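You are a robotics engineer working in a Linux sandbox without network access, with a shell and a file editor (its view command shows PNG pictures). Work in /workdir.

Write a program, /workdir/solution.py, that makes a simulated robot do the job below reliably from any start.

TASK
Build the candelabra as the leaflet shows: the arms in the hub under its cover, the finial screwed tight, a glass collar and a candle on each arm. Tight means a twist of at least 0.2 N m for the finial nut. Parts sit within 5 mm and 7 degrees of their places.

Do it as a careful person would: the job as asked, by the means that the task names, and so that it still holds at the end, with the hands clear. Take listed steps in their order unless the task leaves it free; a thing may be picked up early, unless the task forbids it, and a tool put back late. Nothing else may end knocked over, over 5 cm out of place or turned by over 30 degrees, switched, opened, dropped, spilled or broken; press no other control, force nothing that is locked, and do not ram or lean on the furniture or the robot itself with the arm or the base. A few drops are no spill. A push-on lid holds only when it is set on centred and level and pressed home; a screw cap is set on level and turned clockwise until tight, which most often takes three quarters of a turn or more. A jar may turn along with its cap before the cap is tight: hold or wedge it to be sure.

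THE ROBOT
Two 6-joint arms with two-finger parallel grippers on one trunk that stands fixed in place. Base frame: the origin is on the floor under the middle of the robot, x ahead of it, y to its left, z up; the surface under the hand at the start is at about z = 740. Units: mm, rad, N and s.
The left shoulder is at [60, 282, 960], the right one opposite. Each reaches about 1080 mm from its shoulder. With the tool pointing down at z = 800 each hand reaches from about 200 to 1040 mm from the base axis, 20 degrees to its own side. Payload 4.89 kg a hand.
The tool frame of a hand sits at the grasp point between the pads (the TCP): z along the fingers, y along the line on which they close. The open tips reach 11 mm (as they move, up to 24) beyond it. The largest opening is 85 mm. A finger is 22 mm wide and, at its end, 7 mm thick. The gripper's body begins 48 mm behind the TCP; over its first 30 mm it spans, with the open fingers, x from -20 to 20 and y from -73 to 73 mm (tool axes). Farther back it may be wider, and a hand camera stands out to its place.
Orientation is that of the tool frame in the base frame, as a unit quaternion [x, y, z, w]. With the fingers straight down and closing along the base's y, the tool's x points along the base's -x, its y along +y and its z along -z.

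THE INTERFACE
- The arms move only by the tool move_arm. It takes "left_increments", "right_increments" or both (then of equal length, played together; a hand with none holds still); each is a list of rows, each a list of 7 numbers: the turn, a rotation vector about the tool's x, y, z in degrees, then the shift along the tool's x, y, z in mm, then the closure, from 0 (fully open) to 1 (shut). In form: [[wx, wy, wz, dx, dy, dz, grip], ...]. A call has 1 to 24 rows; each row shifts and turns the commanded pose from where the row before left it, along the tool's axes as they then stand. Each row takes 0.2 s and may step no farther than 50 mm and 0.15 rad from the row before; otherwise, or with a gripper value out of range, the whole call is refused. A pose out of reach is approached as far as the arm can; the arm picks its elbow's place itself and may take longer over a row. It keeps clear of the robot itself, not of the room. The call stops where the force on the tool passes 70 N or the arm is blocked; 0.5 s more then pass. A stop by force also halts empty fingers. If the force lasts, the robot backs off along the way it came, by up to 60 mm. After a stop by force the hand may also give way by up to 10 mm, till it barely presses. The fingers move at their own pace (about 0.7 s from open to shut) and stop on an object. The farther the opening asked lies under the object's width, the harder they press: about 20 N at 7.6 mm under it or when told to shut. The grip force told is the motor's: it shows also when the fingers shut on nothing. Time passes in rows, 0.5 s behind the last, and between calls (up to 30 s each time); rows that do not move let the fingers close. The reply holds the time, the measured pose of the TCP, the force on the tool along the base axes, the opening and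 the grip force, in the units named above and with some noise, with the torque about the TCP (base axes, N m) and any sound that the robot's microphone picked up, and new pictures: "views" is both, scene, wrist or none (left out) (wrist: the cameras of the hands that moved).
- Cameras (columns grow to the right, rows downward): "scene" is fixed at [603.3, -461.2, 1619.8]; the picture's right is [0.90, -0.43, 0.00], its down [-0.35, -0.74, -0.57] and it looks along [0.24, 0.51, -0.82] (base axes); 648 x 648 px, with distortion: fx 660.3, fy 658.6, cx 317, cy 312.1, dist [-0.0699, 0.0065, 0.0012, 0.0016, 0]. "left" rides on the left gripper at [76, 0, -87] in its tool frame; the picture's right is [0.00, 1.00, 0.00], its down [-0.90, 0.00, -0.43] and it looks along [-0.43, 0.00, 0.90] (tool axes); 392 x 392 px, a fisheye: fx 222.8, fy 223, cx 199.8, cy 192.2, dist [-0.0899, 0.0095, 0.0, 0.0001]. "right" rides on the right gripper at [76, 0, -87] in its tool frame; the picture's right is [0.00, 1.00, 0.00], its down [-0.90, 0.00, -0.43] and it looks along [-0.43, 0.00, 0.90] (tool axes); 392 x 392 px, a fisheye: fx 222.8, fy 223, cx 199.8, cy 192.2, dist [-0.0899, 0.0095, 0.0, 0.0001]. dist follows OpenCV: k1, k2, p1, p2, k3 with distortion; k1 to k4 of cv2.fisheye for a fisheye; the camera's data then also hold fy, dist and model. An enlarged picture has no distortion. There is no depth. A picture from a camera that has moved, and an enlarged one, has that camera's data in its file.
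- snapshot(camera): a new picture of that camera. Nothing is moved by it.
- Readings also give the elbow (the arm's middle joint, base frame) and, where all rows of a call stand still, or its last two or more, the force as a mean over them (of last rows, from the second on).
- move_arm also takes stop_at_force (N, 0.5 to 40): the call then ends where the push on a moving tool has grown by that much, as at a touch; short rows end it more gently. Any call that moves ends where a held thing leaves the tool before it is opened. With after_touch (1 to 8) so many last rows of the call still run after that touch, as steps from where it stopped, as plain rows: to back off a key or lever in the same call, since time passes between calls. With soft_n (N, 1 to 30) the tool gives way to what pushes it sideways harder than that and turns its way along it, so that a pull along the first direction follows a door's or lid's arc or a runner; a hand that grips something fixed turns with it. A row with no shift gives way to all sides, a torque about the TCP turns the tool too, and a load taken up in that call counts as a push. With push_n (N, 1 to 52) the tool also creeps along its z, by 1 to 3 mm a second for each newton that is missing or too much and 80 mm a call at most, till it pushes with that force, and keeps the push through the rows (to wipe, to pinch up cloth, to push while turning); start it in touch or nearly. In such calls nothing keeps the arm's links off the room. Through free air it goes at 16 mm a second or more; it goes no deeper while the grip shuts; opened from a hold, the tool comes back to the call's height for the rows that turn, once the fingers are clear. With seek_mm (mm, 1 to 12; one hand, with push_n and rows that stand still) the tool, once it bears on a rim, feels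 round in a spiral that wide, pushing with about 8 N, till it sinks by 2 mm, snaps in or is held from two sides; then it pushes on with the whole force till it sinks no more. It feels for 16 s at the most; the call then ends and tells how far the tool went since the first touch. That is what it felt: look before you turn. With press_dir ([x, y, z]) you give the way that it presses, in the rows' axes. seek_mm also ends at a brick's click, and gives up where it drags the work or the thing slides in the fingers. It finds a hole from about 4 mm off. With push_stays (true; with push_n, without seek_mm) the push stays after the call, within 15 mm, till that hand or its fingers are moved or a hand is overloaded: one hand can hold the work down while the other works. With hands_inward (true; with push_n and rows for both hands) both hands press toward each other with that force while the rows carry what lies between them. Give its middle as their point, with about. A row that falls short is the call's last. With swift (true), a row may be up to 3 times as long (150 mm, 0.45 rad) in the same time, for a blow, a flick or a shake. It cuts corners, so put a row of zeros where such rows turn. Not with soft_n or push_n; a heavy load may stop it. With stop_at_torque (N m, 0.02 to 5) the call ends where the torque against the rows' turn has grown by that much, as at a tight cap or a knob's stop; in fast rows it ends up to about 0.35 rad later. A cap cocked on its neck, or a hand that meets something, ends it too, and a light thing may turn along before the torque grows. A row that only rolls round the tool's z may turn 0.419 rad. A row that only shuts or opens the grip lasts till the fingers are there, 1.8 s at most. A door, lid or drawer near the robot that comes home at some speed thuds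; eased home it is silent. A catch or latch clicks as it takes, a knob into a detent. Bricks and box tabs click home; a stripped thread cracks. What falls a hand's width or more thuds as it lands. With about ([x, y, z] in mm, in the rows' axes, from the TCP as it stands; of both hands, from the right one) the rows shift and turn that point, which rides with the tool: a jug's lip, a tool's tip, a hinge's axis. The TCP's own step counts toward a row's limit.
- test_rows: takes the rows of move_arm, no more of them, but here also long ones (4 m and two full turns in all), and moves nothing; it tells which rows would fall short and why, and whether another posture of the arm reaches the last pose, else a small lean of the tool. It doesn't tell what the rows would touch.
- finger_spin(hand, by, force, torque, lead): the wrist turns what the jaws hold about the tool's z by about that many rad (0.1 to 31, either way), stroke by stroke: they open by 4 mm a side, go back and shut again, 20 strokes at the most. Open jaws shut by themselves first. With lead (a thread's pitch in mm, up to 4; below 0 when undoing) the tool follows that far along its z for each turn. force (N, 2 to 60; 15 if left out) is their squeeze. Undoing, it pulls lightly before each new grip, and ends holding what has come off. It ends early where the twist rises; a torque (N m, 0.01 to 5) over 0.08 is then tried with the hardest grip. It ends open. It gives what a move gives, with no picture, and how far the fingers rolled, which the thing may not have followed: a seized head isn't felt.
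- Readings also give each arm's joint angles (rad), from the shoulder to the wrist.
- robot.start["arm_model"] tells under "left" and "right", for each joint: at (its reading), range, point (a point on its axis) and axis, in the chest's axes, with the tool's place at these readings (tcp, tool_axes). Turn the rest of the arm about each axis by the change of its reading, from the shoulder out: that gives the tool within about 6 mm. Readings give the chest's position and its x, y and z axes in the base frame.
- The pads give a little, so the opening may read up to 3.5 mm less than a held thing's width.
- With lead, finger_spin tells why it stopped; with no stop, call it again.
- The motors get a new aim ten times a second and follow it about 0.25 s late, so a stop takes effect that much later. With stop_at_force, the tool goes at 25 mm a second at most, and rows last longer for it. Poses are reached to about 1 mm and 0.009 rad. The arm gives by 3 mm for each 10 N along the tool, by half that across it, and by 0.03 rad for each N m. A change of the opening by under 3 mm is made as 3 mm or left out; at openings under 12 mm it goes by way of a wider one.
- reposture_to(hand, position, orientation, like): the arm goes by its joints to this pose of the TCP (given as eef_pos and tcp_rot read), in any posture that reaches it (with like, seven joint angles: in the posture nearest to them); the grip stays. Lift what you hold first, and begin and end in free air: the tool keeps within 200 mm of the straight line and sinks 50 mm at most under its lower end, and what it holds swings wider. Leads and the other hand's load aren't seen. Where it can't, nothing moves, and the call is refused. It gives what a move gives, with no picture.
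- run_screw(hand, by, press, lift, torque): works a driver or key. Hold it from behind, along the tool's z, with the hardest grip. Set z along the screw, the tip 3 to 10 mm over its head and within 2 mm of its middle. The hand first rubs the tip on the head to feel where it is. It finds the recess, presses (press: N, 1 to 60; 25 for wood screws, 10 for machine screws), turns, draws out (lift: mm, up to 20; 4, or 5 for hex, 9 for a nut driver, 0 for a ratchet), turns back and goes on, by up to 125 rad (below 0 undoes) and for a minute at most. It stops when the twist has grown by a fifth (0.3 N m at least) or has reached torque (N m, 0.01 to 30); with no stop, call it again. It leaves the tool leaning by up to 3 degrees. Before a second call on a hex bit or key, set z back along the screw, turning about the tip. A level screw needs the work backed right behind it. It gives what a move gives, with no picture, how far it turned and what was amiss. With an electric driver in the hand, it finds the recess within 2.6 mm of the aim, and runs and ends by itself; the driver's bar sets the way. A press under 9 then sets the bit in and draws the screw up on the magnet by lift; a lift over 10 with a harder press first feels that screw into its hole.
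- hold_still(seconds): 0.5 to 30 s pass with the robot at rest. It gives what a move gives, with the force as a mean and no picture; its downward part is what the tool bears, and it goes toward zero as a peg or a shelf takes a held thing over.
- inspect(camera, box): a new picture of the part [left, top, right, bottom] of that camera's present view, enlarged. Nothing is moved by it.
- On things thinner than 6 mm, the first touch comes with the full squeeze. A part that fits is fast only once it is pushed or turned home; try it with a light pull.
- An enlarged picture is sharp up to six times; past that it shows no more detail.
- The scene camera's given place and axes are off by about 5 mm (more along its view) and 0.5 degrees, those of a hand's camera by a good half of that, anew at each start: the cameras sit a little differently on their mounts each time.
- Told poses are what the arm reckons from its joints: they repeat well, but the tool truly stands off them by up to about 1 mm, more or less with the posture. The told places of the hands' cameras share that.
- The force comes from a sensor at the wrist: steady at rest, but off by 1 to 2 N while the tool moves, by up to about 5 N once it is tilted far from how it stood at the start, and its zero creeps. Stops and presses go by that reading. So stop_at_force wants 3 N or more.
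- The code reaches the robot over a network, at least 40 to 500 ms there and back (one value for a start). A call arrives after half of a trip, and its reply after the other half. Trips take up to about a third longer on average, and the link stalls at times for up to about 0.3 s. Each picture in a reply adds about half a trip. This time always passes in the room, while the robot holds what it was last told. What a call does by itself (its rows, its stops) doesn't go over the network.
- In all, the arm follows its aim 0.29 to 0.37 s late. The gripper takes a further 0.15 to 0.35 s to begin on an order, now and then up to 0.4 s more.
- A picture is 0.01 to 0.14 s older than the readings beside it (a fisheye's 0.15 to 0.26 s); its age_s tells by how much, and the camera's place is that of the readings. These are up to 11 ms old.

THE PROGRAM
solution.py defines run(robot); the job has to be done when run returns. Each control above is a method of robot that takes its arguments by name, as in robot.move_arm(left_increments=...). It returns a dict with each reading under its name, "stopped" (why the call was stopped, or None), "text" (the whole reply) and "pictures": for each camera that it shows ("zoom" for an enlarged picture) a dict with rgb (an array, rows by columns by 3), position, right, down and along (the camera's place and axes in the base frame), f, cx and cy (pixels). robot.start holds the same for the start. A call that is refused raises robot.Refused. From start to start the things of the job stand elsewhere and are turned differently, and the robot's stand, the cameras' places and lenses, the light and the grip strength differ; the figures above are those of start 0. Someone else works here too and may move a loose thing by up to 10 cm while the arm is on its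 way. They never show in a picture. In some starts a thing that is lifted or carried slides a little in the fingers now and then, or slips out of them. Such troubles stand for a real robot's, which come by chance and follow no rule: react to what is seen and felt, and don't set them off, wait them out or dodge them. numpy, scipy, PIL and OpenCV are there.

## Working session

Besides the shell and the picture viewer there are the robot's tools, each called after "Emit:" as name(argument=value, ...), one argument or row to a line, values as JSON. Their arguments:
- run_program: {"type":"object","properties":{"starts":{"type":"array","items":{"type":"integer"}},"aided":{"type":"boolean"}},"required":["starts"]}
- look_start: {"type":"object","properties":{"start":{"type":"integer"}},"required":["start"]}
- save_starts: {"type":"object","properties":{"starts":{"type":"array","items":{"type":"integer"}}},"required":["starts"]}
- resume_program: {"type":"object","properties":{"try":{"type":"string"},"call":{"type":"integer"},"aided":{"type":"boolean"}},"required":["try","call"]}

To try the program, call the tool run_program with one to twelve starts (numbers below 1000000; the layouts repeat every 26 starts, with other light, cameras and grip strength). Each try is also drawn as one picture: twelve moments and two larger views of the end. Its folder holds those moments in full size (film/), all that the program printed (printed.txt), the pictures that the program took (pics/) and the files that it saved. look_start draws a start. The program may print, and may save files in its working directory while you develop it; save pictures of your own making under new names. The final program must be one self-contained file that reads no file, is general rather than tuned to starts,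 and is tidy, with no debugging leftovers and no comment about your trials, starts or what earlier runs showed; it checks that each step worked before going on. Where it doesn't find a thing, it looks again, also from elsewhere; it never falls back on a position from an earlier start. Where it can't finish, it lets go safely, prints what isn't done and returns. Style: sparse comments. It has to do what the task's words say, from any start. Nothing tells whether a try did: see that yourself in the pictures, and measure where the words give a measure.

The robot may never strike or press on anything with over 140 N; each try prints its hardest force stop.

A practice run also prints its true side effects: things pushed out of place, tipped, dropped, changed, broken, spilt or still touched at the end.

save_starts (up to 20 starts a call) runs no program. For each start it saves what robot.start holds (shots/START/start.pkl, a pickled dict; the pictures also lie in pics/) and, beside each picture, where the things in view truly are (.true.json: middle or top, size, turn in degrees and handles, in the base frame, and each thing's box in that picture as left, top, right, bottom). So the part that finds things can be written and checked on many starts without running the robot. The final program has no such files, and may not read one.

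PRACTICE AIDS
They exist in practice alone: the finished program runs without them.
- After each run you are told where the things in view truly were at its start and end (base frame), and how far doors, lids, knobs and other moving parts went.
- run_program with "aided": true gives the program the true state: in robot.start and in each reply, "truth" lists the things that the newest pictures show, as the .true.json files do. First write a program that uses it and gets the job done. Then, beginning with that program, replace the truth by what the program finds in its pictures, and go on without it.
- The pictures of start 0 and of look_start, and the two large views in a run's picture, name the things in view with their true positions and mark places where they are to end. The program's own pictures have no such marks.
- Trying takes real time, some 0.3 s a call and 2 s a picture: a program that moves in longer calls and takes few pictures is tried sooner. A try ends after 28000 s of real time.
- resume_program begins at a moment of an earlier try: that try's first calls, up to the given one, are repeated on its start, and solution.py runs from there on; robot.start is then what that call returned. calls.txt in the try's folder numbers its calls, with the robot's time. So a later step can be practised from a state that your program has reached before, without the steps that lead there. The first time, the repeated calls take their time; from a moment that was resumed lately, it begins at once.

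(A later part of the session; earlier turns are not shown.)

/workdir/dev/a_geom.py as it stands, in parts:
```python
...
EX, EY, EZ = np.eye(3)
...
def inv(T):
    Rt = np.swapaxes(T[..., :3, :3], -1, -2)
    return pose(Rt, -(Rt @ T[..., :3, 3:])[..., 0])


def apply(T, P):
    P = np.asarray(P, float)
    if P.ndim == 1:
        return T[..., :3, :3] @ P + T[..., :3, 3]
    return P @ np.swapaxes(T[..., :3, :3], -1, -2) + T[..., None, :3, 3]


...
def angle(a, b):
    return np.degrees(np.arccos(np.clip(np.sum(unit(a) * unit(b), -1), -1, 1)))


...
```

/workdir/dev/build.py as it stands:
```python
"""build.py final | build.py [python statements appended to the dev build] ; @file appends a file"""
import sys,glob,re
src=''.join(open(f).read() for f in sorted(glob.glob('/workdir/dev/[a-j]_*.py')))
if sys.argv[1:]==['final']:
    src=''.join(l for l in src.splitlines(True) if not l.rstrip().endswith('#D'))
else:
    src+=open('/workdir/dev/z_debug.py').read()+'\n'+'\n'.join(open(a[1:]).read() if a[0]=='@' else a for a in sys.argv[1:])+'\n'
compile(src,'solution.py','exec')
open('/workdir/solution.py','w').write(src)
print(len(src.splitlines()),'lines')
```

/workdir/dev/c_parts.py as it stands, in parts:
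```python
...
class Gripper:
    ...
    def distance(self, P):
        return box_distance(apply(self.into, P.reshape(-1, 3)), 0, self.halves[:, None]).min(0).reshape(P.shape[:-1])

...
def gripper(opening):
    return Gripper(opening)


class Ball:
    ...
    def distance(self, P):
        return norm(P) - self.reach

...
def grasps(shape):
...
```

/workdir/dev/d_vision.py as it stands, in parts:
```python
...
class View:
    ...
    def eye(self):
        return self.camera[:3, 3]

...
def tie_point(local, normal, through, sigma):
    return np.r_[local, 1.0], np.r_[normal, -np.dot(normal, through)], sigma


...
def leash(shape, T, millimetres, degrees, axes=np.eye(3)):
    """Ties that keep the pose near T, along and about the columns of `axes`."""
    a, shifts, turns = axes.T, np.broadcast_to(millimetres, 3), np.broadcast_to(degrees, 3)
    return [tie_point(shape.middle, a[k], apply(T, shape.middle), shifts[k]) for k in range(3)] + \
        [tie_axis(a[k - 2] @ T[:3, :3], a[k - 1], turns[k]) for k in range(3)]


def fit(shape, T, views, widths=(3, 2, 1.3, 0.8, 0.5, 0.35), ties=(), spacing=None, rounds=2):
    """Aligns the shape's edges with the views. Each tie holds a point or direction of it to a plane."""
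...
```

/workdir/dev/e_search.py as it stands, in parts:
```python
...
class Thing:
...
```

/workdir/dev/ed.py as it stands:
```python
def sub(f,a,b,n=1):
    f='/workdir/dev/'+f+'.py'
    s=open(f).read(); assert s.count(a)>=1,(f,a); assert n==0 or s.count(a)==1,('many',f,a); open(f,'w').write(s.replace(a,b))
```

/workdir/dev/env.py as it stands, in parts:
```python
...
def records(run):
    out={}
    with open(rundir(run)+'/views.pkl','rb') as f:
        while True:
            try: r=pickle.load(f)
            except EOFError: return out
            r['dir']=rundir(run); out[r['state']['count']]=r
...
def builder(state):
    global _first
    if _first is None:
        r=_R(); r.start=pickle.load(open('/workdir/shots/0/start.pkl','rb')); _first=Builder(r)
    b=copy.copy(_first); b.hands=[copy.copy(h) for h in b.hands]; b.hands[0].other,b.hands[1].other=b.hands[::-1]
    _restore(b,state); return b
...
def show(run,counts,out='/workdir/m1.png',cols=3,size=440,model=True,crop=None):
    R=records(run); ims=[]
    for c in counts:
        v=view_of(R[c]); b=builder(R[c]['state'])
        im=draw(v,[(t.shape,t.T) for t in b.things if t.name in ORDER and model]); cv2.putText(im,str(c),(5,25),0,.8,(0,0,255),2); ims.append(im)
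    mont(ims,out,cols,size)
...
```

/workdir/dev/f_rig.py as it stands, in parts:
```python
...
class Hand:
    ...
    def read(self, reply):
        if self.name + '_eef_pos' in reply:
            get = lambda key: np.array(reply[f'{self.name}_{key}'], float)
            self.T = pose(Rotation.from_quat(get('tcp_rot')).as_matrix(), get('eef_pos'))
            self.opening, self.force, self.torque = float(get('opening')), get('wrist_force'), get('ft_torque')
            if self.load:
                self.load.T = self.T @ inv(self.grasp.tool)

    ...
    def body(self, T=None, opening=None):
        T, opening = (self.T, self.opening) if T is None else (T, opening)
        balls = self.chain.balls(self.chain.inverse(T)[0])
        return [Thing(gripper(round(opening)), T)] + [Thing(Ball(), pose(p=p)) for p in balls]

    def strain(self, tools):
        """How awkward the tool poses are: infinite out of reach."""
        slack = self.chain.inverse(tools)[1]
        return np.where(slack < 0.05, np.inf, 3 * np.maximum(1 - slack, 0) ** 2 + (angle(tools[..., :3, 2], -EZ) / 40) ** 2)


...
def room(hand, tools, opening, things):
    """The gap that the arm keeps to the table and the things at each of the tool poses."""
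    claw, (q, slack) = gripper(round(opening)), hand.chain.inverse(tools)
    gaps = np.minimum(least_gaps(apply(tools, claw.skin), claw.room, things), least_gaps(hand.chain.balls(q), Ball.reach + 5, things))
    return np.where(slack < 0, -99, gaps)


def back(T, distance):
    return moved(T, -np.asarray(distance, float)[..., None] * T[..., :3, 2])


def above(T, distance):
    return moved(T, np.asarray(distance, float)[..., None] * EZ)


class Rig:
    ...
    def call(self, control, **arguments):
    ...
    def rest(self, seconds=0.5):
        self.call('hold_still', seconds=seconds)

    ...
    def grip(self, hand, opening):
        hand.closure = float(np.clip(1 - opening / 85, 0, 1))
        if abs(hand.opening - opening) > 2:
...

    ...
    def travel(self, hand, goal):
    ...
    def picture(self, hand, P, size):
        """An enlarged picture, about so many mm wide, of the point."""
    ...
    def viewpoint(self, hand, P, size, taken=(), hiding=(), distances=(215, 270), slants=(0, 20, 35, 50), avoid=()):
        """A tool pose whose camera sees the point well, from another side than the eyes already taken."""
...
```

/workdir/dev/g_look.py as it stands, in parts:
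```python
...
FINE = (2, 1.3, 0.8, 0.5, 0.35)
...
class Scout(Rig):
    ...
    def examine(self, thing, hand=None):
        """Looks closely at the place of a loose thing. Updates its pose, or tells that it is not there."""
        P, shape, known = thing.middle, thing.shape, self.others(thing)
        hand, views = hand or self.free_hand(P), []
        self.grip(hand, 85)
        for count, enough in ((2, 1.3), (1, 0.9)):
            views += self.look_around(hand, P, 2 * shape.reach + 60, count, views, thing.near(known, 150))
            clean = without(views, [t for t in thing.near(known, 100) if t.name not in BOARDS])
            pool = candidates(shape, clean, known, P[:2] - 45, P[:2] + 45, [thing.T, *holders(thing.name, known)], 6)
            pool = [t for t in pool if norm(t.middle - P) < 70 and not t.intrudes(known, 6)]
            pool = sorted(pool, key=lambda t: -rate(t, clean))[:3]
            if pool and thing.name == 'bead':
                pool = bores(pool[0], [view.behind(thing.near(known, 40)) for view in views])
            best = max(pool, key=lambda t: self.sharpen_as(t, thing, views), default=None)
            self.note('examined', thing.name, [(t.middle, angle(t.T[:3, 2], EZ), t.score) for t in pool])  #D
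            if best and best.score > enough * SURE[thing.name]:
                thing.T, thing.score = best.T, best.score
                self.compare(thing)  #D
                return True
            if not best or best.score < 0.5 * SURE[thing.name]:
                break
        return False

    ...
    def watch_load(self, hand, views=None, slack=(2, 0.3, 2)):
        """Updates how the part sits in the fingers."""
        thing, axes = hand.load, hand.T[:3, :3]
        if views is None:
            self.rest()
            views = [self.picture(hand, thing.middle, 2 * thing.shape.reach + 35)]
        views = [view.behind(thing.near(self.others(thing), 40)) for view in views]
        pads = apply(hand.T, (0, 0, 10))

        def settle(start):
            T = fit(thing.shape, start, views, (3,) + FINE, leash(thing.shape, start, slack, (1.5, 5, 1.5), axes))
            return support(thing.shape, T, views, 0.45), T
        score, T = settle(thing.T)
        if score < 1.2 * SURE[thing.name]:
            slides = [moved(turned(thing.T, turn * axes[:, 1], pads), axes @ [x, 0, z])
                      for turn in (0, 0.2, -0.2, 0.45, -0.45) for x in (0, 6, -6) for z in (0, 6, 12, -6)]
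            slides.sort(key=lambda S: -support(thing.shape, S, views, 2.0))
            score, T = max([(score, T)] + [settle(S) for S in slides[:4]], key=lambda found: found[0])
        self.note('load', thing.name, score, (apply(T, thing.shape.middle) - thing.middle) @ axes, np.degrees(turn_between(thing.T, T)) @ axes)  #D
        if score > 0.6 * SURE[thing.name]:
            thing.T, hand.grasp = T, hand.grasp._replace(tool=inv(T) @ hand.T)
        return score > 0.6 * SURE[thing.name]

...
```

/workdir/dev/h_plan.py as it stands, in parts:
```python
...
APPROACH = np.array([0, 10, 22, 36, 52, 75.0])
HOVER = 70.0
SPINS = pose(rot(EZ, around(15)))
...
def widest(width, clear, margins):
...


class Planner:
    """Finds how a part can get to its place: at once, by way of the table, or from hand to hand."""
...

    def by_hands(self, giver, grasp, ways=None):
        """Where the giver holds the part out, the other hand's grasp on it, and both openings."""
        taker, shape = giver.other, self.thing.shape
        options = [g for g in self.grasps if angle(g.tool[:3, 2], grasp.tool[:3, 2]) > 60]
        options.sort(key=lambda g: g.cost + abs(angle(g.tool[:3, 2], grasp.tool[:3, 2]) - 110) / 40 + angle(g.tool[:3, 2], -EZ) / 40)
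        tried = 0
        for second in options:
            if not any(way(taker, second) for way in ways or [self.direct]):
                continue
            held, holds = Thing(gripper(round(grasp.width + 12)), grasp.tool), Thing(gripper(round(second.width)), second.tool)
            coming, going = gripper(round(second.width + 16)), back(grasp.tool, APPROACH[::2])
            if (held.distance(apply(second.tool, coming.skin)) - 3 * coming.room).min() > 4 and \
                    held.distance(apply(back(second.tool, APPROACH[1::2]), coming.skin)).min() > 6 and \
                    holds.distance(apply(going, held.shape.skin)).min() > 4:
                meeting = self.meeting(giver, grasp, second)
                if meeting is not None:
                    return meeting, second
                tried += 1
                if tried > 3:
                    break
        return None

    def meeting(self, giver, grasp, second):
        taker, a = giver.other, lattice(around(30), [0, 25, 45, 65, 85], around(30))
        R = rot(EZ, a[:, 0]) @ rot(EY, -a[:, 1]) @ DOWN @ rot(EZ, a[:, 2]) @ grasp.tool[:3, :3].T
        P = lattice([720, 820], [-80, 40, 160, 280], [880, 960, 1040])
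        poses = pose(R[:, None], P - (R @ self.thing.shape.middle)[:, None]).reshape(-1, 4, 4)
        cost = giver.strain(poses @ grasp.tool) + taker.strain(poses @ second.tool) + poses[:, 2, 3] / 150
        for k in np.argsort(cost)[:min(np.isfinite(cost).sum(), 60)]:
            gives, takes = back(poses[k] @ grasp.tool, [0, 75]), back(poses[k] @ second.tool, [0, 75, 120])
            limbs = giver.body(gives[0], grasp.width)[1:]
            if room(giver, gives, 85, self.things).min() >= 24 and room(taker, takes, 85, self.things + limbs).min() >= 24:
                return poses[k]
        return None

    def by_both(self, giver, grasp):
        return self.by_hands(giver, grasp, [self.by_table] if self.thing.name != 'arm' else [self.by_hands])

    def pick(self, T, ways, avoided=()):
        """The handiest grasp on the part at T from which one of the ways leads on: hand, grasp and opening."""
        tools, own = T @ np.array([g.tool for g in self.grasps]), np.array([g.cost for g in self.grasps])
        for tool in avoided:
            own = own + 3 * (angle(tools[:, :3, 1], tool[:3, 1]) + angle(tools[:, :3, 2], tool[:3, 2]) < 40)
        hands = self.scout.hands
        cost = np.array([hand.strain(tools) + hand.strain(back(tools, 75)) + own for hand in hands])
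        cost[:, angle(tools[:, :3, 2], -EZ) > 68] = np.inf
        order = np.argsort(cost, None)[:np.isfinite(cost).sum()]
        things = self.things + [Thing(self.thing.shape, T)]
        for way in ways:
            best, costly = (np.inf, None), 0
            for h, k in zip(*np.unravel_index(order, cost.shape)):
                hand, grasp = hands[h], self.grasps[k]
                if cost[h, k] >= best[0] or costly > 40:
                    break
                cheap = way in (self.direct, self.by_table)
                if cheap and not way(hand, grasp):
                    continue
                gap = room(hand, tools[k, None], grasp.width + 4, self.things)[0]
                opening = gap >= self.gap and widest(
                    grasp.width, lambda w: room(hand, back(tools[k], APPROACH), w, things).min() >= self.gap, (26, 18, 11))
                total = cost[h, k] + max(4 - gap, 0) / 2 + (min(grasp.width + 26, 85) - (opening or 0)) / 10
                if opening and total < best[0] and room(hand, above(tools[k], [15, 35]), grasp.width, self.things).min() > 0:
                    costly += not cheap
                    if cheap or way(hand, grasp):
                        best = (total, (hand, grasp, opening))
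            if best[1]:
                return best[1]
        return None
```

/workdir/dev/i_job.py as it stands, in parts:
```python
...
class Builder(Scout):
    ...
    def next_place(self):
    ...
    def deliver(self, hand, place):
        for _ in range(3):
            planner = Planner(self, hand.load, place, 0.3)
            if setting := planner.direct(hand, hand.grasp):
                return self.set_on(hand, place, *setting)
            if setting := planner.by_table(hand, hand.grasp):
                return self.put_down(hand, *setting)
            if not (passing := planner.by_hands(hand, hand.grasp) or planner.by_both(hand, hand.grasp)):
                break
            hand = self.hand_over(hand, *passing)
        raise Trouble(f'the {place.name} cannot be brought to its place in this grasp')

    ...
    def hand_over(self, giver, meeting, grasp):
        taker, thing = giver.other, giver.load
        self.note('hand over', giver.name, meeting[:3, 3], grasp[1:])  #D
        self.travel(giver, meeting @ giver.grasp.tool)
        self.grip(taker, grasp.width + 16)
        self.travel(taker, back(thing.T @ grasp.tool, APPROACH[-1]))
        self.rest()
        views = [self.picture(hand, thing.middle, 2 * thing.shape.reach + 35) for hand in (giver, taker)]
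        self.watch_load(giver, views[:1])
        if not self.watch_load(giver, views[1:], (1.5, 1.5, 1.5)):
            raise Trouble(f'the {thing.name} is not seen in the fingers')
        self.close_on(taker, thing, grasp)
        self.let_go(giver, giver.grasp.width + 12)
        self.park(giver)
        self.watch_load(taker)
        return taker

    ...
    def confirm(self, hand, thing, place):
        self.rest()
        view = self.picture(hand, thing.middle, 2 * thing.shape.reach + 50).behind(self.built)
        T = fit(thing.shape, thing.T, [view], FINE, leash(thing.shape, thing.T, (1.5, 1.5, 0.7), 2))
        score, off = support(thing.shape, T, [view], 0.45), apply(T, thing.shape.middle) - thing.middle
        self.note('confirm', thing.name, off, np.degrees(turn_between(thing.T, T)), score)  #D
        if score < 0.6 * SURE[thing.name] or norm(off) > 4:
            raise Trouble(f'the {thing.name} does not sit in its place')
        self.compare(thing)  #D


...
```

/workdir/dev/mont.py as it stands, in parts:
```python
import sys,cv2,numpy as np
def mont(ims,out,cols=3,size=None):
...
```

```bash
cd /workdir; python3 - <<'E'
exec(open('dev/ed.py').read())
s=open('dev/h_plan.py').read()
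a=s.index("    def by_hands("); b=s.index("    def meeting(")
s=s[:a]+'''    def apart(self, first, second):
        """The gap between two hands while a part goes from the first grasp to the second."""
        gaps = []
        for still, moving in ((first, second), (second, first)):
            claw = gripper(round(moving.width + PASSING))
            skin = apply(inv(still.tool) @ back(moving.tool, APPROACH[:5:2]), claw.skin)
            near = np.abs(skin - claw.middle).max(-1) < 115
            gaps.append(np.min(gripper(round(still.width)).distance(skin[near]) - np.tile(claw.room, (3, 1))[near], initial=25))
        return min(gaps)

    def by_hands(self, giver, grasp, way=None):
        """Where the giver holds the part out, the other hand's grasp on it, and how awkward that is."""
        taker, way = giver.other, way or self.direct
        axes = np.array([g.tool[:3, 2] for g in self.grasps])
        spread = angle(axes, grasp.tool[:3, 2])
        cost = np.array([g.cost for g in self.grasps]) + np.abs(spread - 110) / 40 + angle(axes, -EZ) / 40
        options = (k for k in np.argsort(cost) if spread[k] > 60 and way(taker, self.grasps[k]))
        gaps = {k: self.apart(grasp, self.grasps[k]) for k in itertools.islice(options, 14)}
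        awkward = {k: cost[k] + max(8 - gap, 0) / 2 for k, gap in gaps.items() if gap > 1 + self.gap}
        for k in sorted(awkward, key=awkward.get)[:3]:
            meeting = self.meeting(giver, grasp, self.grasps[k])
            if meeting is not None:
                return meeting, self.grasps[k], awkward[k]
        return None

'''+s[b:]
a=s.index("    def by_both(")
s=s[:a]+'''    def by_both(self, giver, grasp):
        return self.by_hands(giver, grasp, self.by_table)

    def pick(self, T, ways, avoided=()):
        """The handiest grasp on the part at T from which one of the ways leads on: hand, grasp and opening."""
        tools, own = T @ np.array([g.tool for g in self.grasps]), np.array([g.cost for g in self.grasps])
        for tool in avoided:
            own = own + 3 * (angle(tools[:, :3, 1], tool[:3, 1]) + angle(tools[:, :3, 2], tool[:3, 2]) < 40)
        hands = self.scout.hands
        cost = np.array([hand.strain(tools) + hand.strain(back(tools, APPROACH[-1])) + own for hand in hands])
        cost[:, angle(tools[:, :3, 2], -EZ) > 68] = np.inf
        order = np.argsort(cost, None)[:np.isfinite(cost).sum()]
        things = self.things + [Thing(self.thing.shape, T)]
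        for way in ways:
            alone, found = way in (self.direct, self.by_table), []
            for h, k in zip(*np.unravel_index(order, cost.shape)):
                hand, grasp = hands[h], self.grasps[k]
                if found and cost[h, k] > min(found)[0] + 2 * (not alone) or len(found) > 30:
                    break
                if alone and not way(hand, grasp):
                    continue
                gap = room(hand, tools[k, None], grasp.width + 4, self.things)[0]
                opening = gap >= self.gap and widest(
                    grasp.width, lambda w: room(hand, back(tools[k], APPROACH), w, things).min() >= self.gap, (26, 18, 11))
                if opening and room(hand, above(tools[k], [15, 35]), grasp.width, self.things).min() > 0:
                    found.append((cost[h, k] + max(4 - gap, 0) / 2 + (min(grasp.width + 26, 85) - opening) / 10, h, k, opening))
            found.sort()
            if not alone:
                passings = ((option, way(hands[option[1]], self.grasps[option[2]])) for option in found)
                passings = itertools.islice((pair for pair in passings if pair[1]), 6)
                found = [option for option, passing in sorted(passings, key=lambda pair: pair[0][0] + pair[1][2])]
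            if found:
                _, h, k, opening = found[0]
                return hands[h], self.grasps[k], opening
        return None
'''
s=s.replace("HOVER = 70.0","HOVER, PASSING = 70.0, 14.0")
open('dev/h_plan.py','w').write(s)
sub('i_job',"hand = self.hand_over(hand, *passing)","hand = self.hand_over(hand, *passing[:2])")
sub('i_job',"self.grip(taker, grasp.width + 16)","self.grip(taker, grasp.width + PASSING)")
sub('i_job',"giver.grasp.width + 12)","giver.grasp.width + PASSING)")
sub('i_job',"""        self.compare(thing)  #D


def run""","""        if thing.name == 'arm':
            thing.T = T
        self.compare(thing)  #D


def run""")
sub('i_job',"""        T = fit(thing.shape, thing.T, [view], FINE, leash(thing.shape, thing.T, (1.5, 1.5, 0.7), 2))
""","""        ties = [tie_point(np.zeros(3), axis, thing.T[:3, 3], 0.8) for axis in np.eye(3)] + leash(thing.shape, thing.T, 20, 2)
        T = fit(thing.shape, thing.T, [view], (3,) + FINE, ties)
""")
sub('i_job',"apply(T, thing.shape.middle) - thing.middle\n        self.note('confirm'","T[:3, 3] - thing.T[:3, 3]\n        self.note('confirm'")
E
cat > /tmp/t1.py <<'E'
exec(open('/workdir/dev/env.py').read())
s=pickle.load(open('runs/012_start0/state_252.pkl','rb')); b=builder(s)
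h=b.hands[0]; place=b.next_place(); p=Planner(b,h.load,place,0.3)
t=time.time(); r=p.by_hands(h,h.grasp); print(r[1][1:],r[2],p.apart(h.grasp,r[1]),time.time()-t)
s=pickle.load(open('runs/012_start0/state_235.pkl','rb')); b=builder(s)
th=[t for t in b.things if t.name=='arm' and t not in b.built][0]
p=Planner(b,th,b.next_place()); t=time.time(); r=p.pick(th.T,[p.direct,p.by_table,p.by_hands,p.by_both]); print(r[0].name,r[1][1:],r[2],time.time()-t)
q=p.by_hands(r[0],r[1]); print(q[1][1:],q[2],p.apart(r[1],q[1]))
E
python3 /tmp/t1.py; python3 dev/build.py "MAX_TROUBLES=2" "RESUME='/workdir/runs/012_start0/state_235.pkl'"; head -3 runs/012_start0/calls.txt; tail -2 runs/012_start0/calls.txt
```

```text
(11.5, 0.0, 10) 3.3085127776924974 1.6063443691951877 0.3950538635253906
left (25, 1.1, 1033) 36 0.39783287048339844
(11.5, 0.0, 10) 2.785532379421796 2.678935241156407
1903 lines
1 3.7 s move_arm
2 4.8 s hold_still
3 4.9 s inspect
251 431.0 s hold_still
252 431.1 s inspect
```

```bash
cd /workdir; python3 - <<'E'
exec(open('dev/ed.py').read())
sub('h_plan',"max(8 - gap, 0) / 2 for k","max(6 - gap, 0) for k")
E
python3 dev/build.py "MAX_TROUBLES=2" "RESUME='/workdir/runs/012_start0/state_235.pkl'"
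```

```text
1903 lines
```

Emit:
resume_program(
  try="012_start0",
  call=235,
  aided=true,
)

```text
start 0: the program ran to its end; ended at 867 s after 230 calls; force stops 0; side effects: cand candle0 is still touched; picture: runs/013_start0/film.png
truly, at the start (base frame, mm): candelabra foot middle [866.0, 149.0, 821.0], turned -130.0 degrees; glass bead middle [736.0, 297.0, 771.0], turned -71.0 degrees; hub cover middle [657.0, -151.0, 756.0], turned 37.0 degrees; arm hub middle [893.0, 303.0, 769.0], turned -147.0 degrees; candelabra arm middle [628.0, 431.0, 756.0], turned 120.0 degrees; glass collar middle [769.0, -82.0, 758.0], turned 180.0 degrees; short candle middle [873.0, -89.0, 795.0], turned -80.0 degrees; candelabra arm middle [786.0, 451.0, 784.0], turned -91.0 degrees; glass collar middle [823.0, -183.0, 758.0], turned -94.0 degrees; short candle middle [886.0, -163.0, 795.0], turned -80.0 degrees; candelabra arm middle [940.0, 435.0, 755.0], turned -75.0 degrees; glass collar middle [818.0, -261.0, 758.0], turned -80.0 degrees; short candle middle [900.0, -237.0, 795.0], turned -80.0 degrees; finial nut middle [727.0, -262.0, 761.0], turned 56.0 degrees; parts board middle [803.0, -178.0, 752.0], turned -80.0 degrees; parts board middle [785.0, 399.0, 754.0], turned -91.0 degrees
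truly, at the end (base frame, mm): candelabra foot middle [690.0, 100.0, 821.0], turned -141.0 degrees; glass bead middle [690.0, 99.0, 803.0], turned -85.0 degrees; hub cover middle [689.0, 100.0, 878.0], turned 51.0 degrees; arm hub middle [690.0, 100.0, 847.0], turned -161.0 degrees; candelabra arm middle [733.0, 150.0, 861.0], turned 49.0 degrees; glass collar middle [754.0, 176.0, 874.0], turned -161.0 degrees; short candle middle [873.0, -89.0, 834.0], turned -80.0 degrees; candelabra arm middle [712.0, 38.0, 861.0], turned -71.0 degrees; glass collar middle [592.0, 118.0, 874.0], turned -59.0 degrees; short candle middle [886.0, -163.0, 795.0], turned -80.0 degrees; candelabra arm middle [625.0, 112.0, 861.0], turned 169.0 degrees; short candle middle [900.0, -237.0, 795.0], turned -80.0 degrees; finial nut middle [690.0, 100.0, 914.0], turned 95.0 degrees; parts board middle [803.0, -178.0, 752.0], turned -80.0 degrees; leaflet middle [1092.0, 207.0, 873.0], turned -86.0 degrees; parts board middle [785.0, 399.0, 754.0], turned -91.0 degrees
Trying again: the candle cannot be brought to its place in this grasp
Trying again: the candle cannot be brought to its place in this grasp
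Trying again: the candle cannot be brought to its place in this grasp
halted at 11 638s
```

```bash
cd /workdir/runs/013_start0; cut -c1-200 log.txt | grep -v aligned; grep finger_spin trace.txt
```

```text
 242   175s examined arm (([940.84 435.01 754.35], 100.51, 0.29), ([937.39 440.93 761.21], 106.51, 0.12), ([910.11 454.16 762.15], 90.27, 0.06))
 242   175s    truth arm at [940.84 435.01 754.35] err [0.84 0.01 -0.65] tilt 100.51 101 yaw -75.16 -75.00
 242   177s take arm left (25, 1.10, 1034) 51 7.82 105.00
 246   182s recheck [-0.12 0.32 0.25] 0.41
 249   185s gripped arm 25.60 [0.00 -0.50 -0.10]
 252   189s load arm 0.33 [0.13 0.01 -0.41] [0.01 0.74 0.20]
 252   190s hand over left [863.14 21.67 876.91] (11.50, 0.00, 10)
 259   204s load arm 0.31 [0.55 0.10 1.09] [-0.06 -2.94 -0.04]
 259   204s load arm 0.51 [-1.45 -1.07 0.92] [0.14 -0.04 -0.06]
 262   208s gripped arm 12.00 [1.70 -0.60 2.10]
 267   216s load arm 0.34 [0.11 0.17 -0.32] [-0.29 0.08 0.27]
 267   216s set on arm right [671.92 104.59 856.87] 29.50 2.06
 271   222s load arm 0.32 [0.33 0.22 -0.35] [0.24 0.53 0.06]
 271   222s tracked hub [-1.07 0.08 0.22] [-0.78 0.99 0.61] 0.40
 279   233s load arm 0.28 [-0.27 0.10 0.29] [0.30 -0.11 -0.03]
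 279   233s tracked hub [0.55 -0.54 -0.32] [-1.03 0.53 -2.21] 0.46
 279   233s tracked hub [0.02 0.04 0.00] [0.01 0.09 0.99] 0.53
 279   233s load arm 0.30 [0.57 -1.44 0.48] [3.78 -0.23 2.08]
 280   234s CHECKPOINT hover 5 t= 479.40
 281   236s lowered 24.60 [-0.20 -0.30 -1.40] [0.03 -0.06 0.01]
 287   243s load arm 0.22 [-0.52 -0.05 -0.42] [0.19 -0.28 0.13]
 287   243s tracked hub [0.08 -0.29 -0.15] [-0.07 -0.47 2.47] 0.50
 287   243s tracked hub [0.01 0.04 0.04] [0.01 0.12 -0.16] 0.54
 287   243s load arm 0.26 [0.72 -0.88 -0.05] [-1.47 -0.39 -0.23]
 288   245s CHECKPOINT hover 5 t= 487.30
 289   251s lowered 0.33 [-0.30 -0.50 0.80] [0.10 -0.05 0.01]
 293   255s confirm arm [-0.68 -0.76 0.30] [-1.04 -2.40 2.04] 0.32
 293   255s    truth arm at [625.14 111.82 862.94] err [0.14 -0.18 1.94] tilt 1.66 2 yaw 169.18 169.00
 294   258s CHECKPOINT step 6 t= 499.70
 301   267s examined cover (([656.33 -151.02 756.28], 12.29, 0.63), ([656.33 -151.02 756.28], 12.28, 0.63), ([638.48 -120.99 756.37], 9.82, 0.09))
 301   267s    truth cover at [656.33 -151.02 756.28] err [-0.67 -0.02 0.28] tilt 12.28 12 yaw 0.24 37.00
 301   267s take cover left (54, 0.00, (3.50, 0)) 80 12.28 0.00
 307   278s recheck [1.58 0.56 0.08] 0.59
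 310   283s gripped cover 51.20 [0.30 -0.20 0.30]
 313   287s load cover 0.58 [0.02 -0.04 -0.83] [-0.01 -1.39 -0.00]
 313   287s set on cover left [690.12 99.29 867.48] 72 1.55
 317   292s load cover 0.66 [0.28 -0.11 -0.48] [0.60 -0.35 0.02]
 317   292s tracked foot [0.12 0.70 0.07] [0.00 -0.00 0.00] 0.49
 318   294s CHECKPOINT hover 6 t= 541.20
 319   299s lowered 1.00 [-0.20 -0.30 1.20] [0.00 -0.04 -0.04]
 323   304s confirm cover [-0.08 0.61 0.50] [-0.15 0.02 0.00] 0.47
 323   304s    truth cover at [690.24 99.99 878.55] err [1.24 -0.01 0.55] tilt 0.00 0 yaw 15.00 51.00
 323   304s CHECKPOINT step 7 t= 550.80
 330   313s examined finial (([727.02 -258.97 761.87], 89.32, 0.40), ([727.02 -258.97 761.87], 89.32, 0.40), ([702.56 -259.74 761.79], 90.32, 0.16))
 330   313s    truth finial at [727.02 -258.97 761.87] err [0.02 0.03 0.87] tilt 89.32 90 yaw 91.86 91.00
 330   322s take finial right (27, 0.00, (6, 255)) 53 15.68 105.00
 334   331s recheck [0.68 -0.17 -0.07] 0.42
 337   334s gripped finial 26.90 [0.50 0.10 0.40]
 340   337s load finial 0.49 [-0.53 0.18 0.18] [-0.06 -0.19 -0.22]
 340   338s hand over right [710.90 264.26 949.49] (27, 0.00, (6, 0))
 346   353s load finial 0.38 [0.70 -0.01 0.28] [0.07 1.04 0.28]
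 346   353s load finial 0.43 [0.70 0.85 0.83] [-0.09 0.67 -0.32]
 349   359s gripped finial 26.90 [-1.00 -1.40 0.80]
 354   369s load finial 0.48 [-0.19 -0.36 -0.23] [-0.02 0.22 -0.00]
 354   369s set on finial left [690.24 99.99 889.55] 45 0.05
 358   375s load finial 0.49 [-0.26 -0.03 0.39] [0.22 0.14 -0.00]
 358   375s tracked foot [-0.35 0.72 0.20] [-0.00 -0.01 -0.00] 0.39
 359   377s CHECKPOINT hover 7 t= 618.40
 360   382s lowered 6.52 [0.10 0.00 0.40] [0.01 -0.05 -0.01]
 361   384s lowered 6.52 [0.20 -0.20 0.10] [0.06 -0.09 -0.01]
 362   388s lowered 5.82 [0.40 -0.30 -1.30] [0.01 -0.14 0.01]
 362   388s CHECKPOINT screw 7 t= 625.30
 363   474s spin time_s: 691.9
left_eef_pos: [690.1, 99.8, 920.2]
left_tcp_rot: [0.991, 0.132, 0.003, 0.001]
left_wrist_force: [0.0, -0.1, 0.2]
left_mean force: [-0.01, -0.06, 0.33]
left_ft_torque: [-0.01, 0.0, -0.04]
left_opening: 40.8
left_grip_force: 0.1
left_joint angles: [0.279, 0.578, 0.0, 1.398, 1.983, 1.569, -2.597]
left_elbow: [281.0, 348.9, 1315.9]
right_eef_pos: [561.6, -469.6, 1080.6]
right_tcp_rot: [-0.002, 1.0, 0.0, 0.001]
right_wrist_force: [0.2, -0.1, 0.0]
right_mean force: [0.11, 0.03, -0.27]
right_ft_torque: [0.0, 0.02, 0.0]
right_opening: 40.8
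right_grip_force: 0.0
right_joint angles: [-0.368, -0.003, 0.0, 1.735, 1.733, 1.569, -0.372]
right_elbow: [61.0, -413.0, 1385.0]
chest position: [0.2, -0.0, 960.0]
chest axes: [[1.0, 0.0, 0.0], [0.0, 1.0, 0.0], [0.0, 0.0, 1.0]]
fingers rolled: 20.42
strokes: 7
 367   478s confirm finial [-0.90 -0.86 0.81] [0.26 -0.79 0.01] 0.39
 367   478s    truth finial at [689.87 100.72 910.76] err [-0.13 0.72 -3.24] tilt 0.01 0 yaw 105.00 95.00
 367   478s CHECKPOINT step 8 t= 695.90
 375   491s examined collar (([769.41 -82.02 758.77], 0.00, 0.69), ([769.41 -82.01 758.77], 0.00, 0.70), ([783.10 -105.86 771.83], 81.73, 0.07))
 375   491s    truth collar at [769.41 -82.01 758.77] err [0.41 -0.01 0.77] tilt 0.00 0 yaw -0.00 180.00
 375   491s take collar left (58, 0.00, (8, 0)) 84 0.00 0.00
 380   501s recheck [0.44 0.28 -0.25] 0.68
 383   506s gripped collar 55.20 [-0.10 0.10 0.50]
 386   510s load collar 0.63 [-0.59 -0.13 1.54] [3.73 -0.78 0.08]
 386   510s set on collar left [757.62 173.57 865.24] 76 4.57
 390   516s load collar 0.64 [-0.06 -0.09 0.02] [0.41 -0.01 0.01]
 390   517s tracked arm [-1.52 0.97 0.04] [-0.63 -0.46 2.44] 0.48
 391   518s CHECKPOINT hover 8 t= 740.80
 392   525s lowered -2.70 [0.30 0.10 0.80] [0.01 0.01 -0.04]
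 396   529s confirm collar [-0.38 0.28 -2.44] [-1.72 1.19 0.06] 0.61
 396   529s    truth collar at [755.19 175.72 875.18] err [1.19 -0.28 3.18] tilt 1.48 3 yaw 19.57 -161.00
 396   529s CHECKPOINT step 9 t= 750.30
 403   539s examined collar (([817.85 -261.45 759.00], 0.02, 0.65), ([817.85 -261.45 759.00], 0.02, 0.65), ([855.02 -276.69 780.84], 84.21, 0.23))
 403   539s    truth collar at [817.85 -261.45 759.00] err [-0.15 -0.45 1.00] tilt 0.02 0 yaw -0.01 -80.00
 403   539s take collar right (58, 0.00, (8, 0)) 84 0.02 0.00
 406   543s recheck [0.14 -0.07 -0.13] 0.70
 409   547s gripped collar 55.20 [-0.20 -0.50 2.30]
 412   551s load collar 0.63 [-0.66 -0.20 -0.18] [-0.22 -0.64 -0.00]
 412   551s set on collar right [719.47 6.23 867.29] 76 1.92
 416   557s load collar 0.66 [0.09 0.03 -0.11] [-0.07 0.14 -0.00]
 416   557s tracked arm [3.71 -0.08 0.11] [0.81 0.01 2.41] 0.46
 417   559s CHECKPOINT hover 9 t= 783.50
 418   565s lowered -2.80 [0.60 -1.50 1.50] [0.09 0.02 0.01]
 422   570s confirm collar [-0.93 -0.31 -2.49] [0.89 0.82 -0.04] 0.46
 422   570s    truth collar at [724.79 6.47 876.95] err [0.79 0.47 3.95] tilt 1.60 3 yaw 19.58 -59.00
 422   570s CHECKPOINT step 10 t= 793.00
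 429   579s examined collar (([823.44 -183.25 758.62], 0.00, 0.69), ([823.44 -183.25 758.62], 0.00, 0.69), ([859.90 -200.90 758.56], 12.13, 0.09))
 429   579s    truth collar at [823.44 -183.25 758.62] err [0.44 -0.25 0.62] tilt 0.00 0 yaw -0.04 -94.00
 429   579s take collar right (58, 0.00, (8, 0)) 84 0.00 0.00
 432   585s recheck [-1.22 -0.96 -0.10] 0.68
 435   589s gripped collar 57.30 [-0.20 0.10 -0.20]
 438   594s load collar 0.65 [0.29 -0.34 -0.25] [-0.08 -0.10 0.00]
 438   594s set on collar right [591.94 119.63 866.68] 76 1.52
 442   601s load collar 0.58 [0.07 -0.04 -0.10] [0.10 0.11 -0.00]
 442   601s tracked arm [1.01 -1.74 0.07] [0.84 0.59 0.89] 0.32
 443   602s CHECKPOINT hover 10 t= 828.00
 444   609s lowered -1.61 [-0.50 0.20 0.00] [-0.03 -0.05 0.01]
 448   613s confirm collar [-0.29 0.82 -1.83] [0.74 -1.32 0.04] 0.54
 448   613s    truth collar at [592.84 117.42 877.18] err [0.84 -0.58 3.18] tilt 0.64 2 yaw 35.06 -59.00
 448   613s CHECKPOINT step 11 t= 837.70
 455   622s examined candle (([873.07 -89.23 795.34], 0.02, 0.50), ([873.07 -89.23 795.34], 0.02, 0.50), ([873.05 -89.24 795.30], 0.02, 0.50))
 455   622s    truth candle at [873.07 -89.23 795.34] err [0.07 -0.23 0.34] tilt 0.02 0 yaw -0.00 -80.00
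 455   622s take candle right (18, 0.00, (12, 345)) 44 14.98 15.00
 459   629s recheck [1.03 0.32 0.08] 0.42
 462   634s gripped candle 17.90 [0.30 0.20 0.90]
 465   637s load candle 0.44 [-0.66 0.13 -0.24] [-0.10 -0.35 0.03]
 465   638s TROUBLE the candle cannot be brought to its place in this grasp
 465   638s CHECKPOINT trouble 11 t= 867.10
 465   638s TROUBLE the candle cannot be brought to its place in this grasp
 465   638s CHECKPOINT trouble 11 t= 867.10
 465   638s TROUBLE the candle cannot be brought to its place in this grasp
 465   638s CHECKPOINT trouble 11 t= 867.10
363 t=691.9 finger_spin {'hand': 'left', 'by': 31, 'force': 15, 'torque': 0.3, 'lead': 1.25} [690.1, 99.8, 920.2] [0.0, -0.1, 0.2] [-0.01, 0.0, -0.04] 40.8  fingers rolled: 20.42 | strokes: 7
```

```bash
cd /workdir; cat > /tmp/x1.py <<'E'
def EXPERIMENT(b, extra):
    h=[h for h in b.hands if h.load][0]; th=h.load; h.load=None
    def tr(r): return [(t['name'][:8],t['centre'],t['yaw'],t['tilt']) for t in r.get('truth') or [] if t['name'] in ('finial nut','hub cover','arm hub','candelabra foot','candelabra arm')]
    def say(r): print({k:v for k,v in r.items() if not k.startswith(('right','left_j','left_el','chest','text','pictures','truth'))})
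    tool=b.viewpoint(h.other, th.middle, 25, [apply(h.T,h.mount[:3,3])], h.body()+b.built, slants=(62,72))
    b.travel(h.other,tool); b.rest(); b.picture(h.other, th.middle-15*EZ, 110); print(tr({'truth':b.truth}))
    for k in range(4):
        r=b.call('finger_spin',hand=h.name,by=31,force=15,torque=0.3,lead=1.25); say(r); print(r['text'].split('chest axes')[1][55:])
        b.picture(h.other, th.middle-15*EZ, 110); print(tr({'truth':b.truth}))
        if r['stopped']: break
E
python3 dev/build.py "RESUME='/workdir/runs/013_start0/state_362.pkl'" @/tmp/x1.py; sed -n 355,368p runs/013_start0/trace.txt | cut -c1-250; grep -A8 '^359 ' runs/013_start0/trace.txt | cut -c1-330
```

```text
1913 lines
359 t=618.4 move_arm {'left_increments': 5} [690.3, 100.3, 936.8] [-0.1, -0.1, -0.1] [0.01, -0.03, -0.03] 26.9  left joints allow a turn about the tool's z of: [5.061, -0.873]
360 t=621.6 move_arm {'left_increments': 20, 'stop_at_force': 4} [690.0, 100.1, 923.8] [0.1, 0.0, 0.4] [0.01, -0.05, -0.01] 26.9 stopped in row 13 (left hand): the force on the tool changed by as much as was asked; the commanded pose now lies on the row's line, as far along as the tool got left joints allow a turn about the tool
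361 t=623.2 move_arm {'left_increments': 10, 'stop_at_force': 8} [690.0, 100.1, 923.8] [0.2, -0.2, 0.1] [0.06, -0.09, -0.01] 26.9 stopped in row 5 (left hand): the force on the tool changed by as much as was asked; the commanded pose now lies on the row's line, as far along as the tool got left joints allow a turn about the tool
362 t=625.3 move_arm {'left_increments': 10, 'stop_at_force': 12} [690.1, 99.7, 923.1] [0.4, -0.3, -1.3] [0.01, -0.14, 0.01] 26.4 stopped in row 7 (left hand): the force on the tool changed by as much as was asked; the commanded pose now lies on the row's line, as far along as the tool got left joints allow a turn about the tool
363 t=691.9 finger_spin {'hand': 'left', 'by': 31, 'force': 15, 'torque': 0.3, 'lead': 1.25} [690.1, 99.8, 920.2] [0.0, -0.1, 0.2] [-0.01, 0.0, -0.04] 40.8  fingers rolled: 20.42 | strokes: 7
364 t=693.3 move_arm {'left_increments': 1} [690.1, 99.8, 920.2] [-0.2, -0.3, 0.2] [0.02, -0.03, -0.04] 44.8  left joints allow a turn about the tool's z of: [0.349, -5.585]
365 t=694.8 move_arm {'left_increments': 4} [689.7, 100.4, 995.3] [-0.2, 0.0, -0.4] [-0.03, -0.02, -0.05] 44.8  left joints allow a turn about the tool's z of: [0.349, -5.585]
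366 t=695.9 hold_still {'seconds': 0.5}   
367 t=695.9 inspect {'camera': 'left'}   
```

Emit:
resume_program(
  try="013_start0",
  call=362,
  aided=true,
)

```text
start 0: the program ran to its end; ended at 810 s after 9 calls; force stops 0; side effects: none; picture: runs/014_start0/film.png
truly, at the start (base frame, mm): candelabra foot middle [866.0, 149.0, 821.0], turned -130.0 degrees; glass bead middle [736.0, 297.0, 771.0], turned -71.0 degrees; hub cover middle [657.0, -151.0, 756.0], turned 37.0 degrees; arm hub middle [893.0, 303.0, 769.0], turned -147.0 degrees; candelabra arm middle [628.0, 431.0, 756.0], turned 120.0 degrees; glass collar middle [769.0, -82.0, 758.0], turned 180.0 degrees; short candle middle [873.0, -89.0, 795.0], turned -80.0 degrees; candelabra arm middle [786.0, 451.0, 784.0], turned -91.0 degrees; glass collar middle [823.0, -183.0, 758.0], turned -94.0 degrees; short candle middle [886.0, -163.0, 795.0], turned -80.0 degrees; candelabra arm middle [940.0, 435.0, 755.0], turned -75.0 degrees; glass collar middle [818.0, -261.0, 758.0], turned -80.0 degrees; short candle middle [900.0, -237.0, 795.0], turned -80.0 degrees; finial nut middle [727.0, -262.0, 761.0], turned 56.0 degrees; parts board middle [803.0, -178.0, 752.0], turned -80.0 degrees; parts board middle [785.0, 399.0, 754.0], turned -91.0 degrees
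truly, at the end (base frame, mm): candelabra foot middle [690.0, 100.0, 821.0], turned -141.0 degrees; glass bead middle [690.0, 99.0, 803.0], turned -85.0 degrees; hub cover middle [690.0, 100.0, 878.0], turned 50.0 degrees; arm hub middle [690.0, 100.0, 847.0], turned -161.0 degrees; candelabra arm middle [733.0, 149.0, 861.0], turned 49.0 degrees; glass collar middle [769.0, -82.0, 758.0], turned 180.0 degrees; short candle middle [873.0, -89.0, 795.0], turned -80.0 degrees; candelabra arm middle [711.0, 37.0, 861.0], turned -71.0 degrees; glass collar middle [823.0, -183.0, 758.0], turned -94.0 degrees; short candle middle [886.0, -163.0, 795.0], turned -80.0 degrees; candelabra arm middle [625.0, 113.0, 861.0], turned 169.0 degrees; glass collar middle [818.0, -261.0, 758.0], turned -80.0 degrees; short candle middle [900.0, -237.0, 795.0], turned -80.0 degrees; finial nut middle [690.0, 100.0, 910.0], turned 121.0 degrees; parts board middle [803.0, -178.0, 752.0], turned -80.0 degrees; parts board middle [785.0, 399.0, 754.0], turned -91.0 degrees
'candelab', [690.0, 100.0, 821.0], -141.0, 0), ('hub cove', [690.0, 100.0, 878.0], 50.0, 0), ('arm hub', [690.0, 100.0, 847.0], -161.0, 0), ('candelab', [733.0, 150.0, 861.0], 49.0, 1), ('candelab', [712.0, 37.0, 861.0], -71.0, 1), ('candelab', [625.0, 112.0, 861.0], 169.0, 1), ('finial n', [690.0, 100.0, 918.0], 178.0, 0)]
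{'stopped': None, 'time_s': 698.3, 'left_eef_pos': [689.2, 99.9, 924.7], 'left_tcp_rot': [0.992, 0.13, -0.006, 0.003], 'left_wrist_force': [-0.1, -0.2, 0.1], 'left_mean force': [-0.1, 0.01, -0.02], 'left_ft_torque': [0.02, -0.01, -0.03], 'left_opening': 39.2, 'left_grip_force': 0.2, 'fingers rolled': 20.42, 'strokes': 7}
ingers rolled: 20.42
strokes: 7
[('candelab', [690.0, 100.0, 821.0], -141.0, 0), ('hub cove', [690.0, 100.0, 878.0], 50.0, 0), ('arm hub', [690.0, 100.0, 847.0], -161.0, 0), ('candelab', [733.0, 150.0, 861.0], 49.0, 1), ('candelab', [712.0, 37.0, 861.0], -71.0, 1), ('candelab', [625.0, 112.0, 861.0], 169.0, 1), ('finial n', [690.0, 100.0, 914.0], 88.0, 0)]
{'stopped': None, 'time_s': 761.6, 'left_eef_pos': [690.3, 99.8, 922.8], 'left_tcp_rot': [0.991, 0.131, -0.007, -0.004], 'left_wrist_force': [-0.4, -0.1, 0.0], 'left_mean force': [-0.18, 0.0, 0.29], 'left_ft_torque': [-0.01, -0.05, -0.04], 'left_opening': 39.2, 'left_grip_force': 0.1, 'fingers rolled': 15.708, 'strokes': 6}
ingers rolled: 15.708
strokes: 6
[('candelab', [690.0, 100.0, 821.0], -141.0, 0), ('hub cove', [690.0, 100.0, 878.0], 50.0, 0), ('arm hub', [690.0, 100.0, 847.0], -161.0, 0), ('candelab', [733.0, 150.0, 861.0], 49.0, 1), ('candelab', [712.0, 37.0, 861.0], -71.0, 1), ('candelab', [625.0, 112.0, 861.0], 169.0, 1), ('finial n', [690.0, 100.0, 911.0], -92.0, 0)]
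{'stopped': 'the twist at the wrist rose to the torque asked for', 'time_s': 809.5, 'left_eef_pos': [690.2, 99.8, 922.5], 'left_tcp_rot': [-0.01, 1.0, 0.002, -0.004], 'left_wrist_force': [-0.1, -0.2, 0.2], 'left_mean force': [-0.18, -0.2, 0.11], 'left_ft_torque': [0.02, -0.01, -0.03], 'left_opening': 40.0, 'left_grip_force': 0.0, 'fingers rolled': 3.857, 'strokes': 5}
ingers rolled: 3.857
strokes: 5
stopped: the twist at the wrist rose to the torque asked for
[('candelab', [690.0, 100.0, 821.0], -141.0, 0), ('hub cove', [690.0, 100.0, 878.0], 50.0, 0), ('arm hub', [690.0, 100.0, 847.0], -161.0, 0), ('candelab', [733.0, 149.0, 861.0], 49.0, 1), ('candelab', [711.0, 37.0, 861.0], -71.0, 1), ('candelab', [625.0, 113.0, 861.0], 169.0, 1), ('finial n', [690.0, 100.0, 910.0], 121.0, 0)]
BUILT 7 463s
```

```bash
cd /workdir; tail -3 runs/014_start0/calls.txt; cat > /tmp/x1.py <<'E'
def EXPERIMENT(b, extra):
    h=[h for h in b.hands if h.load][0]; th=h.load; h.load=None
    def tr(): return [(t['name'][:6],t['centre'][2],t['yaw']) for t in b.truth if t['name'] in ('finial nut','arm hub','candelabra foot')]
    def look(): b.picture(h.other, th.middle-15*EZ, 110); return tr()
    b.grip(h,0); print('shut',h.opening,h.torque,look())
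    for k in range(8):
        r=b.call('move_arm',left_increments=[[0,0,1.0,0,0,0,1]]*2+[[0,0,0,0,0,0,1]]*2); print('cw',2*k+2,h.torque[2],end='; ')
        if abs(h.torque[2])>0.3: break
    print(look())
    b.grip(h,40)
    for tq in (0.45,0.7):
        r=b.call('finger_spin',hand=h.name,by=3,force=20,torque=tq,lead=1.25); print(tq,r['text'].split('chest axes')[1][54:].replace('\n','|'),look())
    b.grip(h,0)
    for k in range(12):
        r=b.call('move_arm',left_increments=[[0,0,-1.0,0,0,0,1]]*2+[[0,0,0,0,0,0,1]]*2); print('ccw',2*k+2,h.torque[2],end='; ')
    print(look())
E
python3 dev/build.py "RESUME='/workdir/runs/013_start0/state_362.pkl'" @/tmp/x1.py
```

```text
369 761.8 s inspect
370 809.5 s finger_spin
371 809.6 s inspect
1919 lines
```

Emit:
resume_program(
  try="014_start0",
  call=370,
  aided=true,
)

```text
start 0: the program ran to its end; ended at 881 s after 30 calls; force stops 0; side effects: cand finial is still touched; picture: runs/015_start0/film.png
truly, at the start (base frame, mm): candelabra foot middle [866.0, 149.0, 821.0], turned -130.0 degrees; glass bead middle [736.0, 297.0, 771.0], turned -71.0 degrees; hub cover middle [657.0, -151.0, 756.0], turned 37.0 degrees; arm hub middle [893.0, 303.0, 769.0], turned -147.0 degrees; candelabra arm middle [628.0, 431.0, 756.0], turned 120.0 degrees; glass collar middle [769.0, -82.0, 758.0], turned 180.0 degrees; short candle middle [873.0, -89.0, 795.0], turned -80.0 degrees; candelabra arm middle [786.0, 451.0, 784.0], turned -91.0 degrees; glass collar middle [823.0, -183.0, 758.0], turned -94.0 degrees; short candle middle [886.0, -163.0, 795.0], turned -80.0 degrees; candelabra arm middle [940.0, 435.0, 755.0], turned -75.0 degrees; glass collar middle [818.0, -261.0, 758.0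], turned -80.0 degrees; short candle middle [900.0, -237.0, 795.0], turned -80.0 degrees; finial nut middle [727.0, -262.0, 761.0], turned 56.0 degrees; parts board middle [803.0, -178.0, 752.0], turned -80.0 degrees; parts board middle [785.0, 399.0, 754.0], turned -91.0 degrees
truly, at the end (base frame, mm): candelabra foot middle [690.0, 100.0, 821.0], turned -141.0 degrees; glass bead middle [690.0, 99.0, 803.0], turned -85.0 degrees; hub cover middle [690.0, 100.0, 878.0], turned 50.0 degrees; arm hub middle [690.0, 100.0, 847.0], turned -161.0 degrees; candelabra arm middle [733.0, 149.0, 861.0], turned 49.0 degrees; glass collar middle [769.0, -82.0, 758.0], turned 180.0 degrees; short candle middle [873.0, -89.0, 795.0], turned -80.0 degrees; candelabra arm middle [711.0, 37.0, 861.0], turned -71.0 degrees; glass collar middle [823.0, -183.0, 758.0], turned -94.0 degrees; short candle middle [886.0, -163.0, 795.0], turned -80.0 degrees; candelabra arm middle [625.0, 113.0, 861.0], turned 169.0 degrees; glass collar middle [818.0, -261.0, 758.0], turned -80.0 degrees; short candle middle [900.0, -237.0, 795.0], turned -80.0 degrees; finial nut middle [690.0, 100.0, 910.0], turned 119.0 degrees; parts board middle [803.0, -178.0, 752.0], turned -80.0 degrees; parts board middle [785.0, 399.0, 754.0], turned -91.0 degrees
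shut 26.9 [-0.01 -0.04 -0.02] [('candel', 821.0, -141.0), ('arm hu', 847.0, -161.0), ('finial', 910.0, 121.0)]
cw 2 0.13; cw 4 0.11; cw 6 0.12; cw 8 0.11; cw 10 0.11; cw 12 0.08; cw 14 0.08; cw 16 0.06; [('candel', 821.0, -141.0), ('arm hu', 847.0, -161.0), ('finial', 910.0, 120.0)]
0.45 fingers rolled: 3.002|strokes: 3 [('candel', 821.0, -141.0), ('arm hu', 847.0, -162.0), ('finial', 910.0, 118.0)]
0.7 fingers rolled: 3.002|strokes: 3 [('candel', 821.0, -141.0), ('arm hu', 847.0, -162.0), ('finial', 910.0, 117.0)]
ccw 2 -0.16; ccw 4 -0.13; ccw 6 -0.14; ccw 8 -0.11; ccw 10 -0.14; ccw 12 -0.1; ccw 14 -0.11; ccw 16 -0.09; ccw 18 -0.07; ccw 20 -0.09; ccw 22 -0.15; ccw 24 -0.19; [('candel', 821.0, -141.0), ('arm hu', 847.0, -161.0), ('finial', 910.0, 119.0)]
BUILT 7 378s
```

```bash
cd /workdir
python3 - <<'E'
exec(open('/workdir/dev/env.py').read())
R=records('013'); print([k for k in R if 260<k<295])
show('013',[270,271,276,278,279,284,286,287,293],size=440)
E
```

```text
[267, 270, 271, 276, 278, 279, 284, 286, 287, 293]
```

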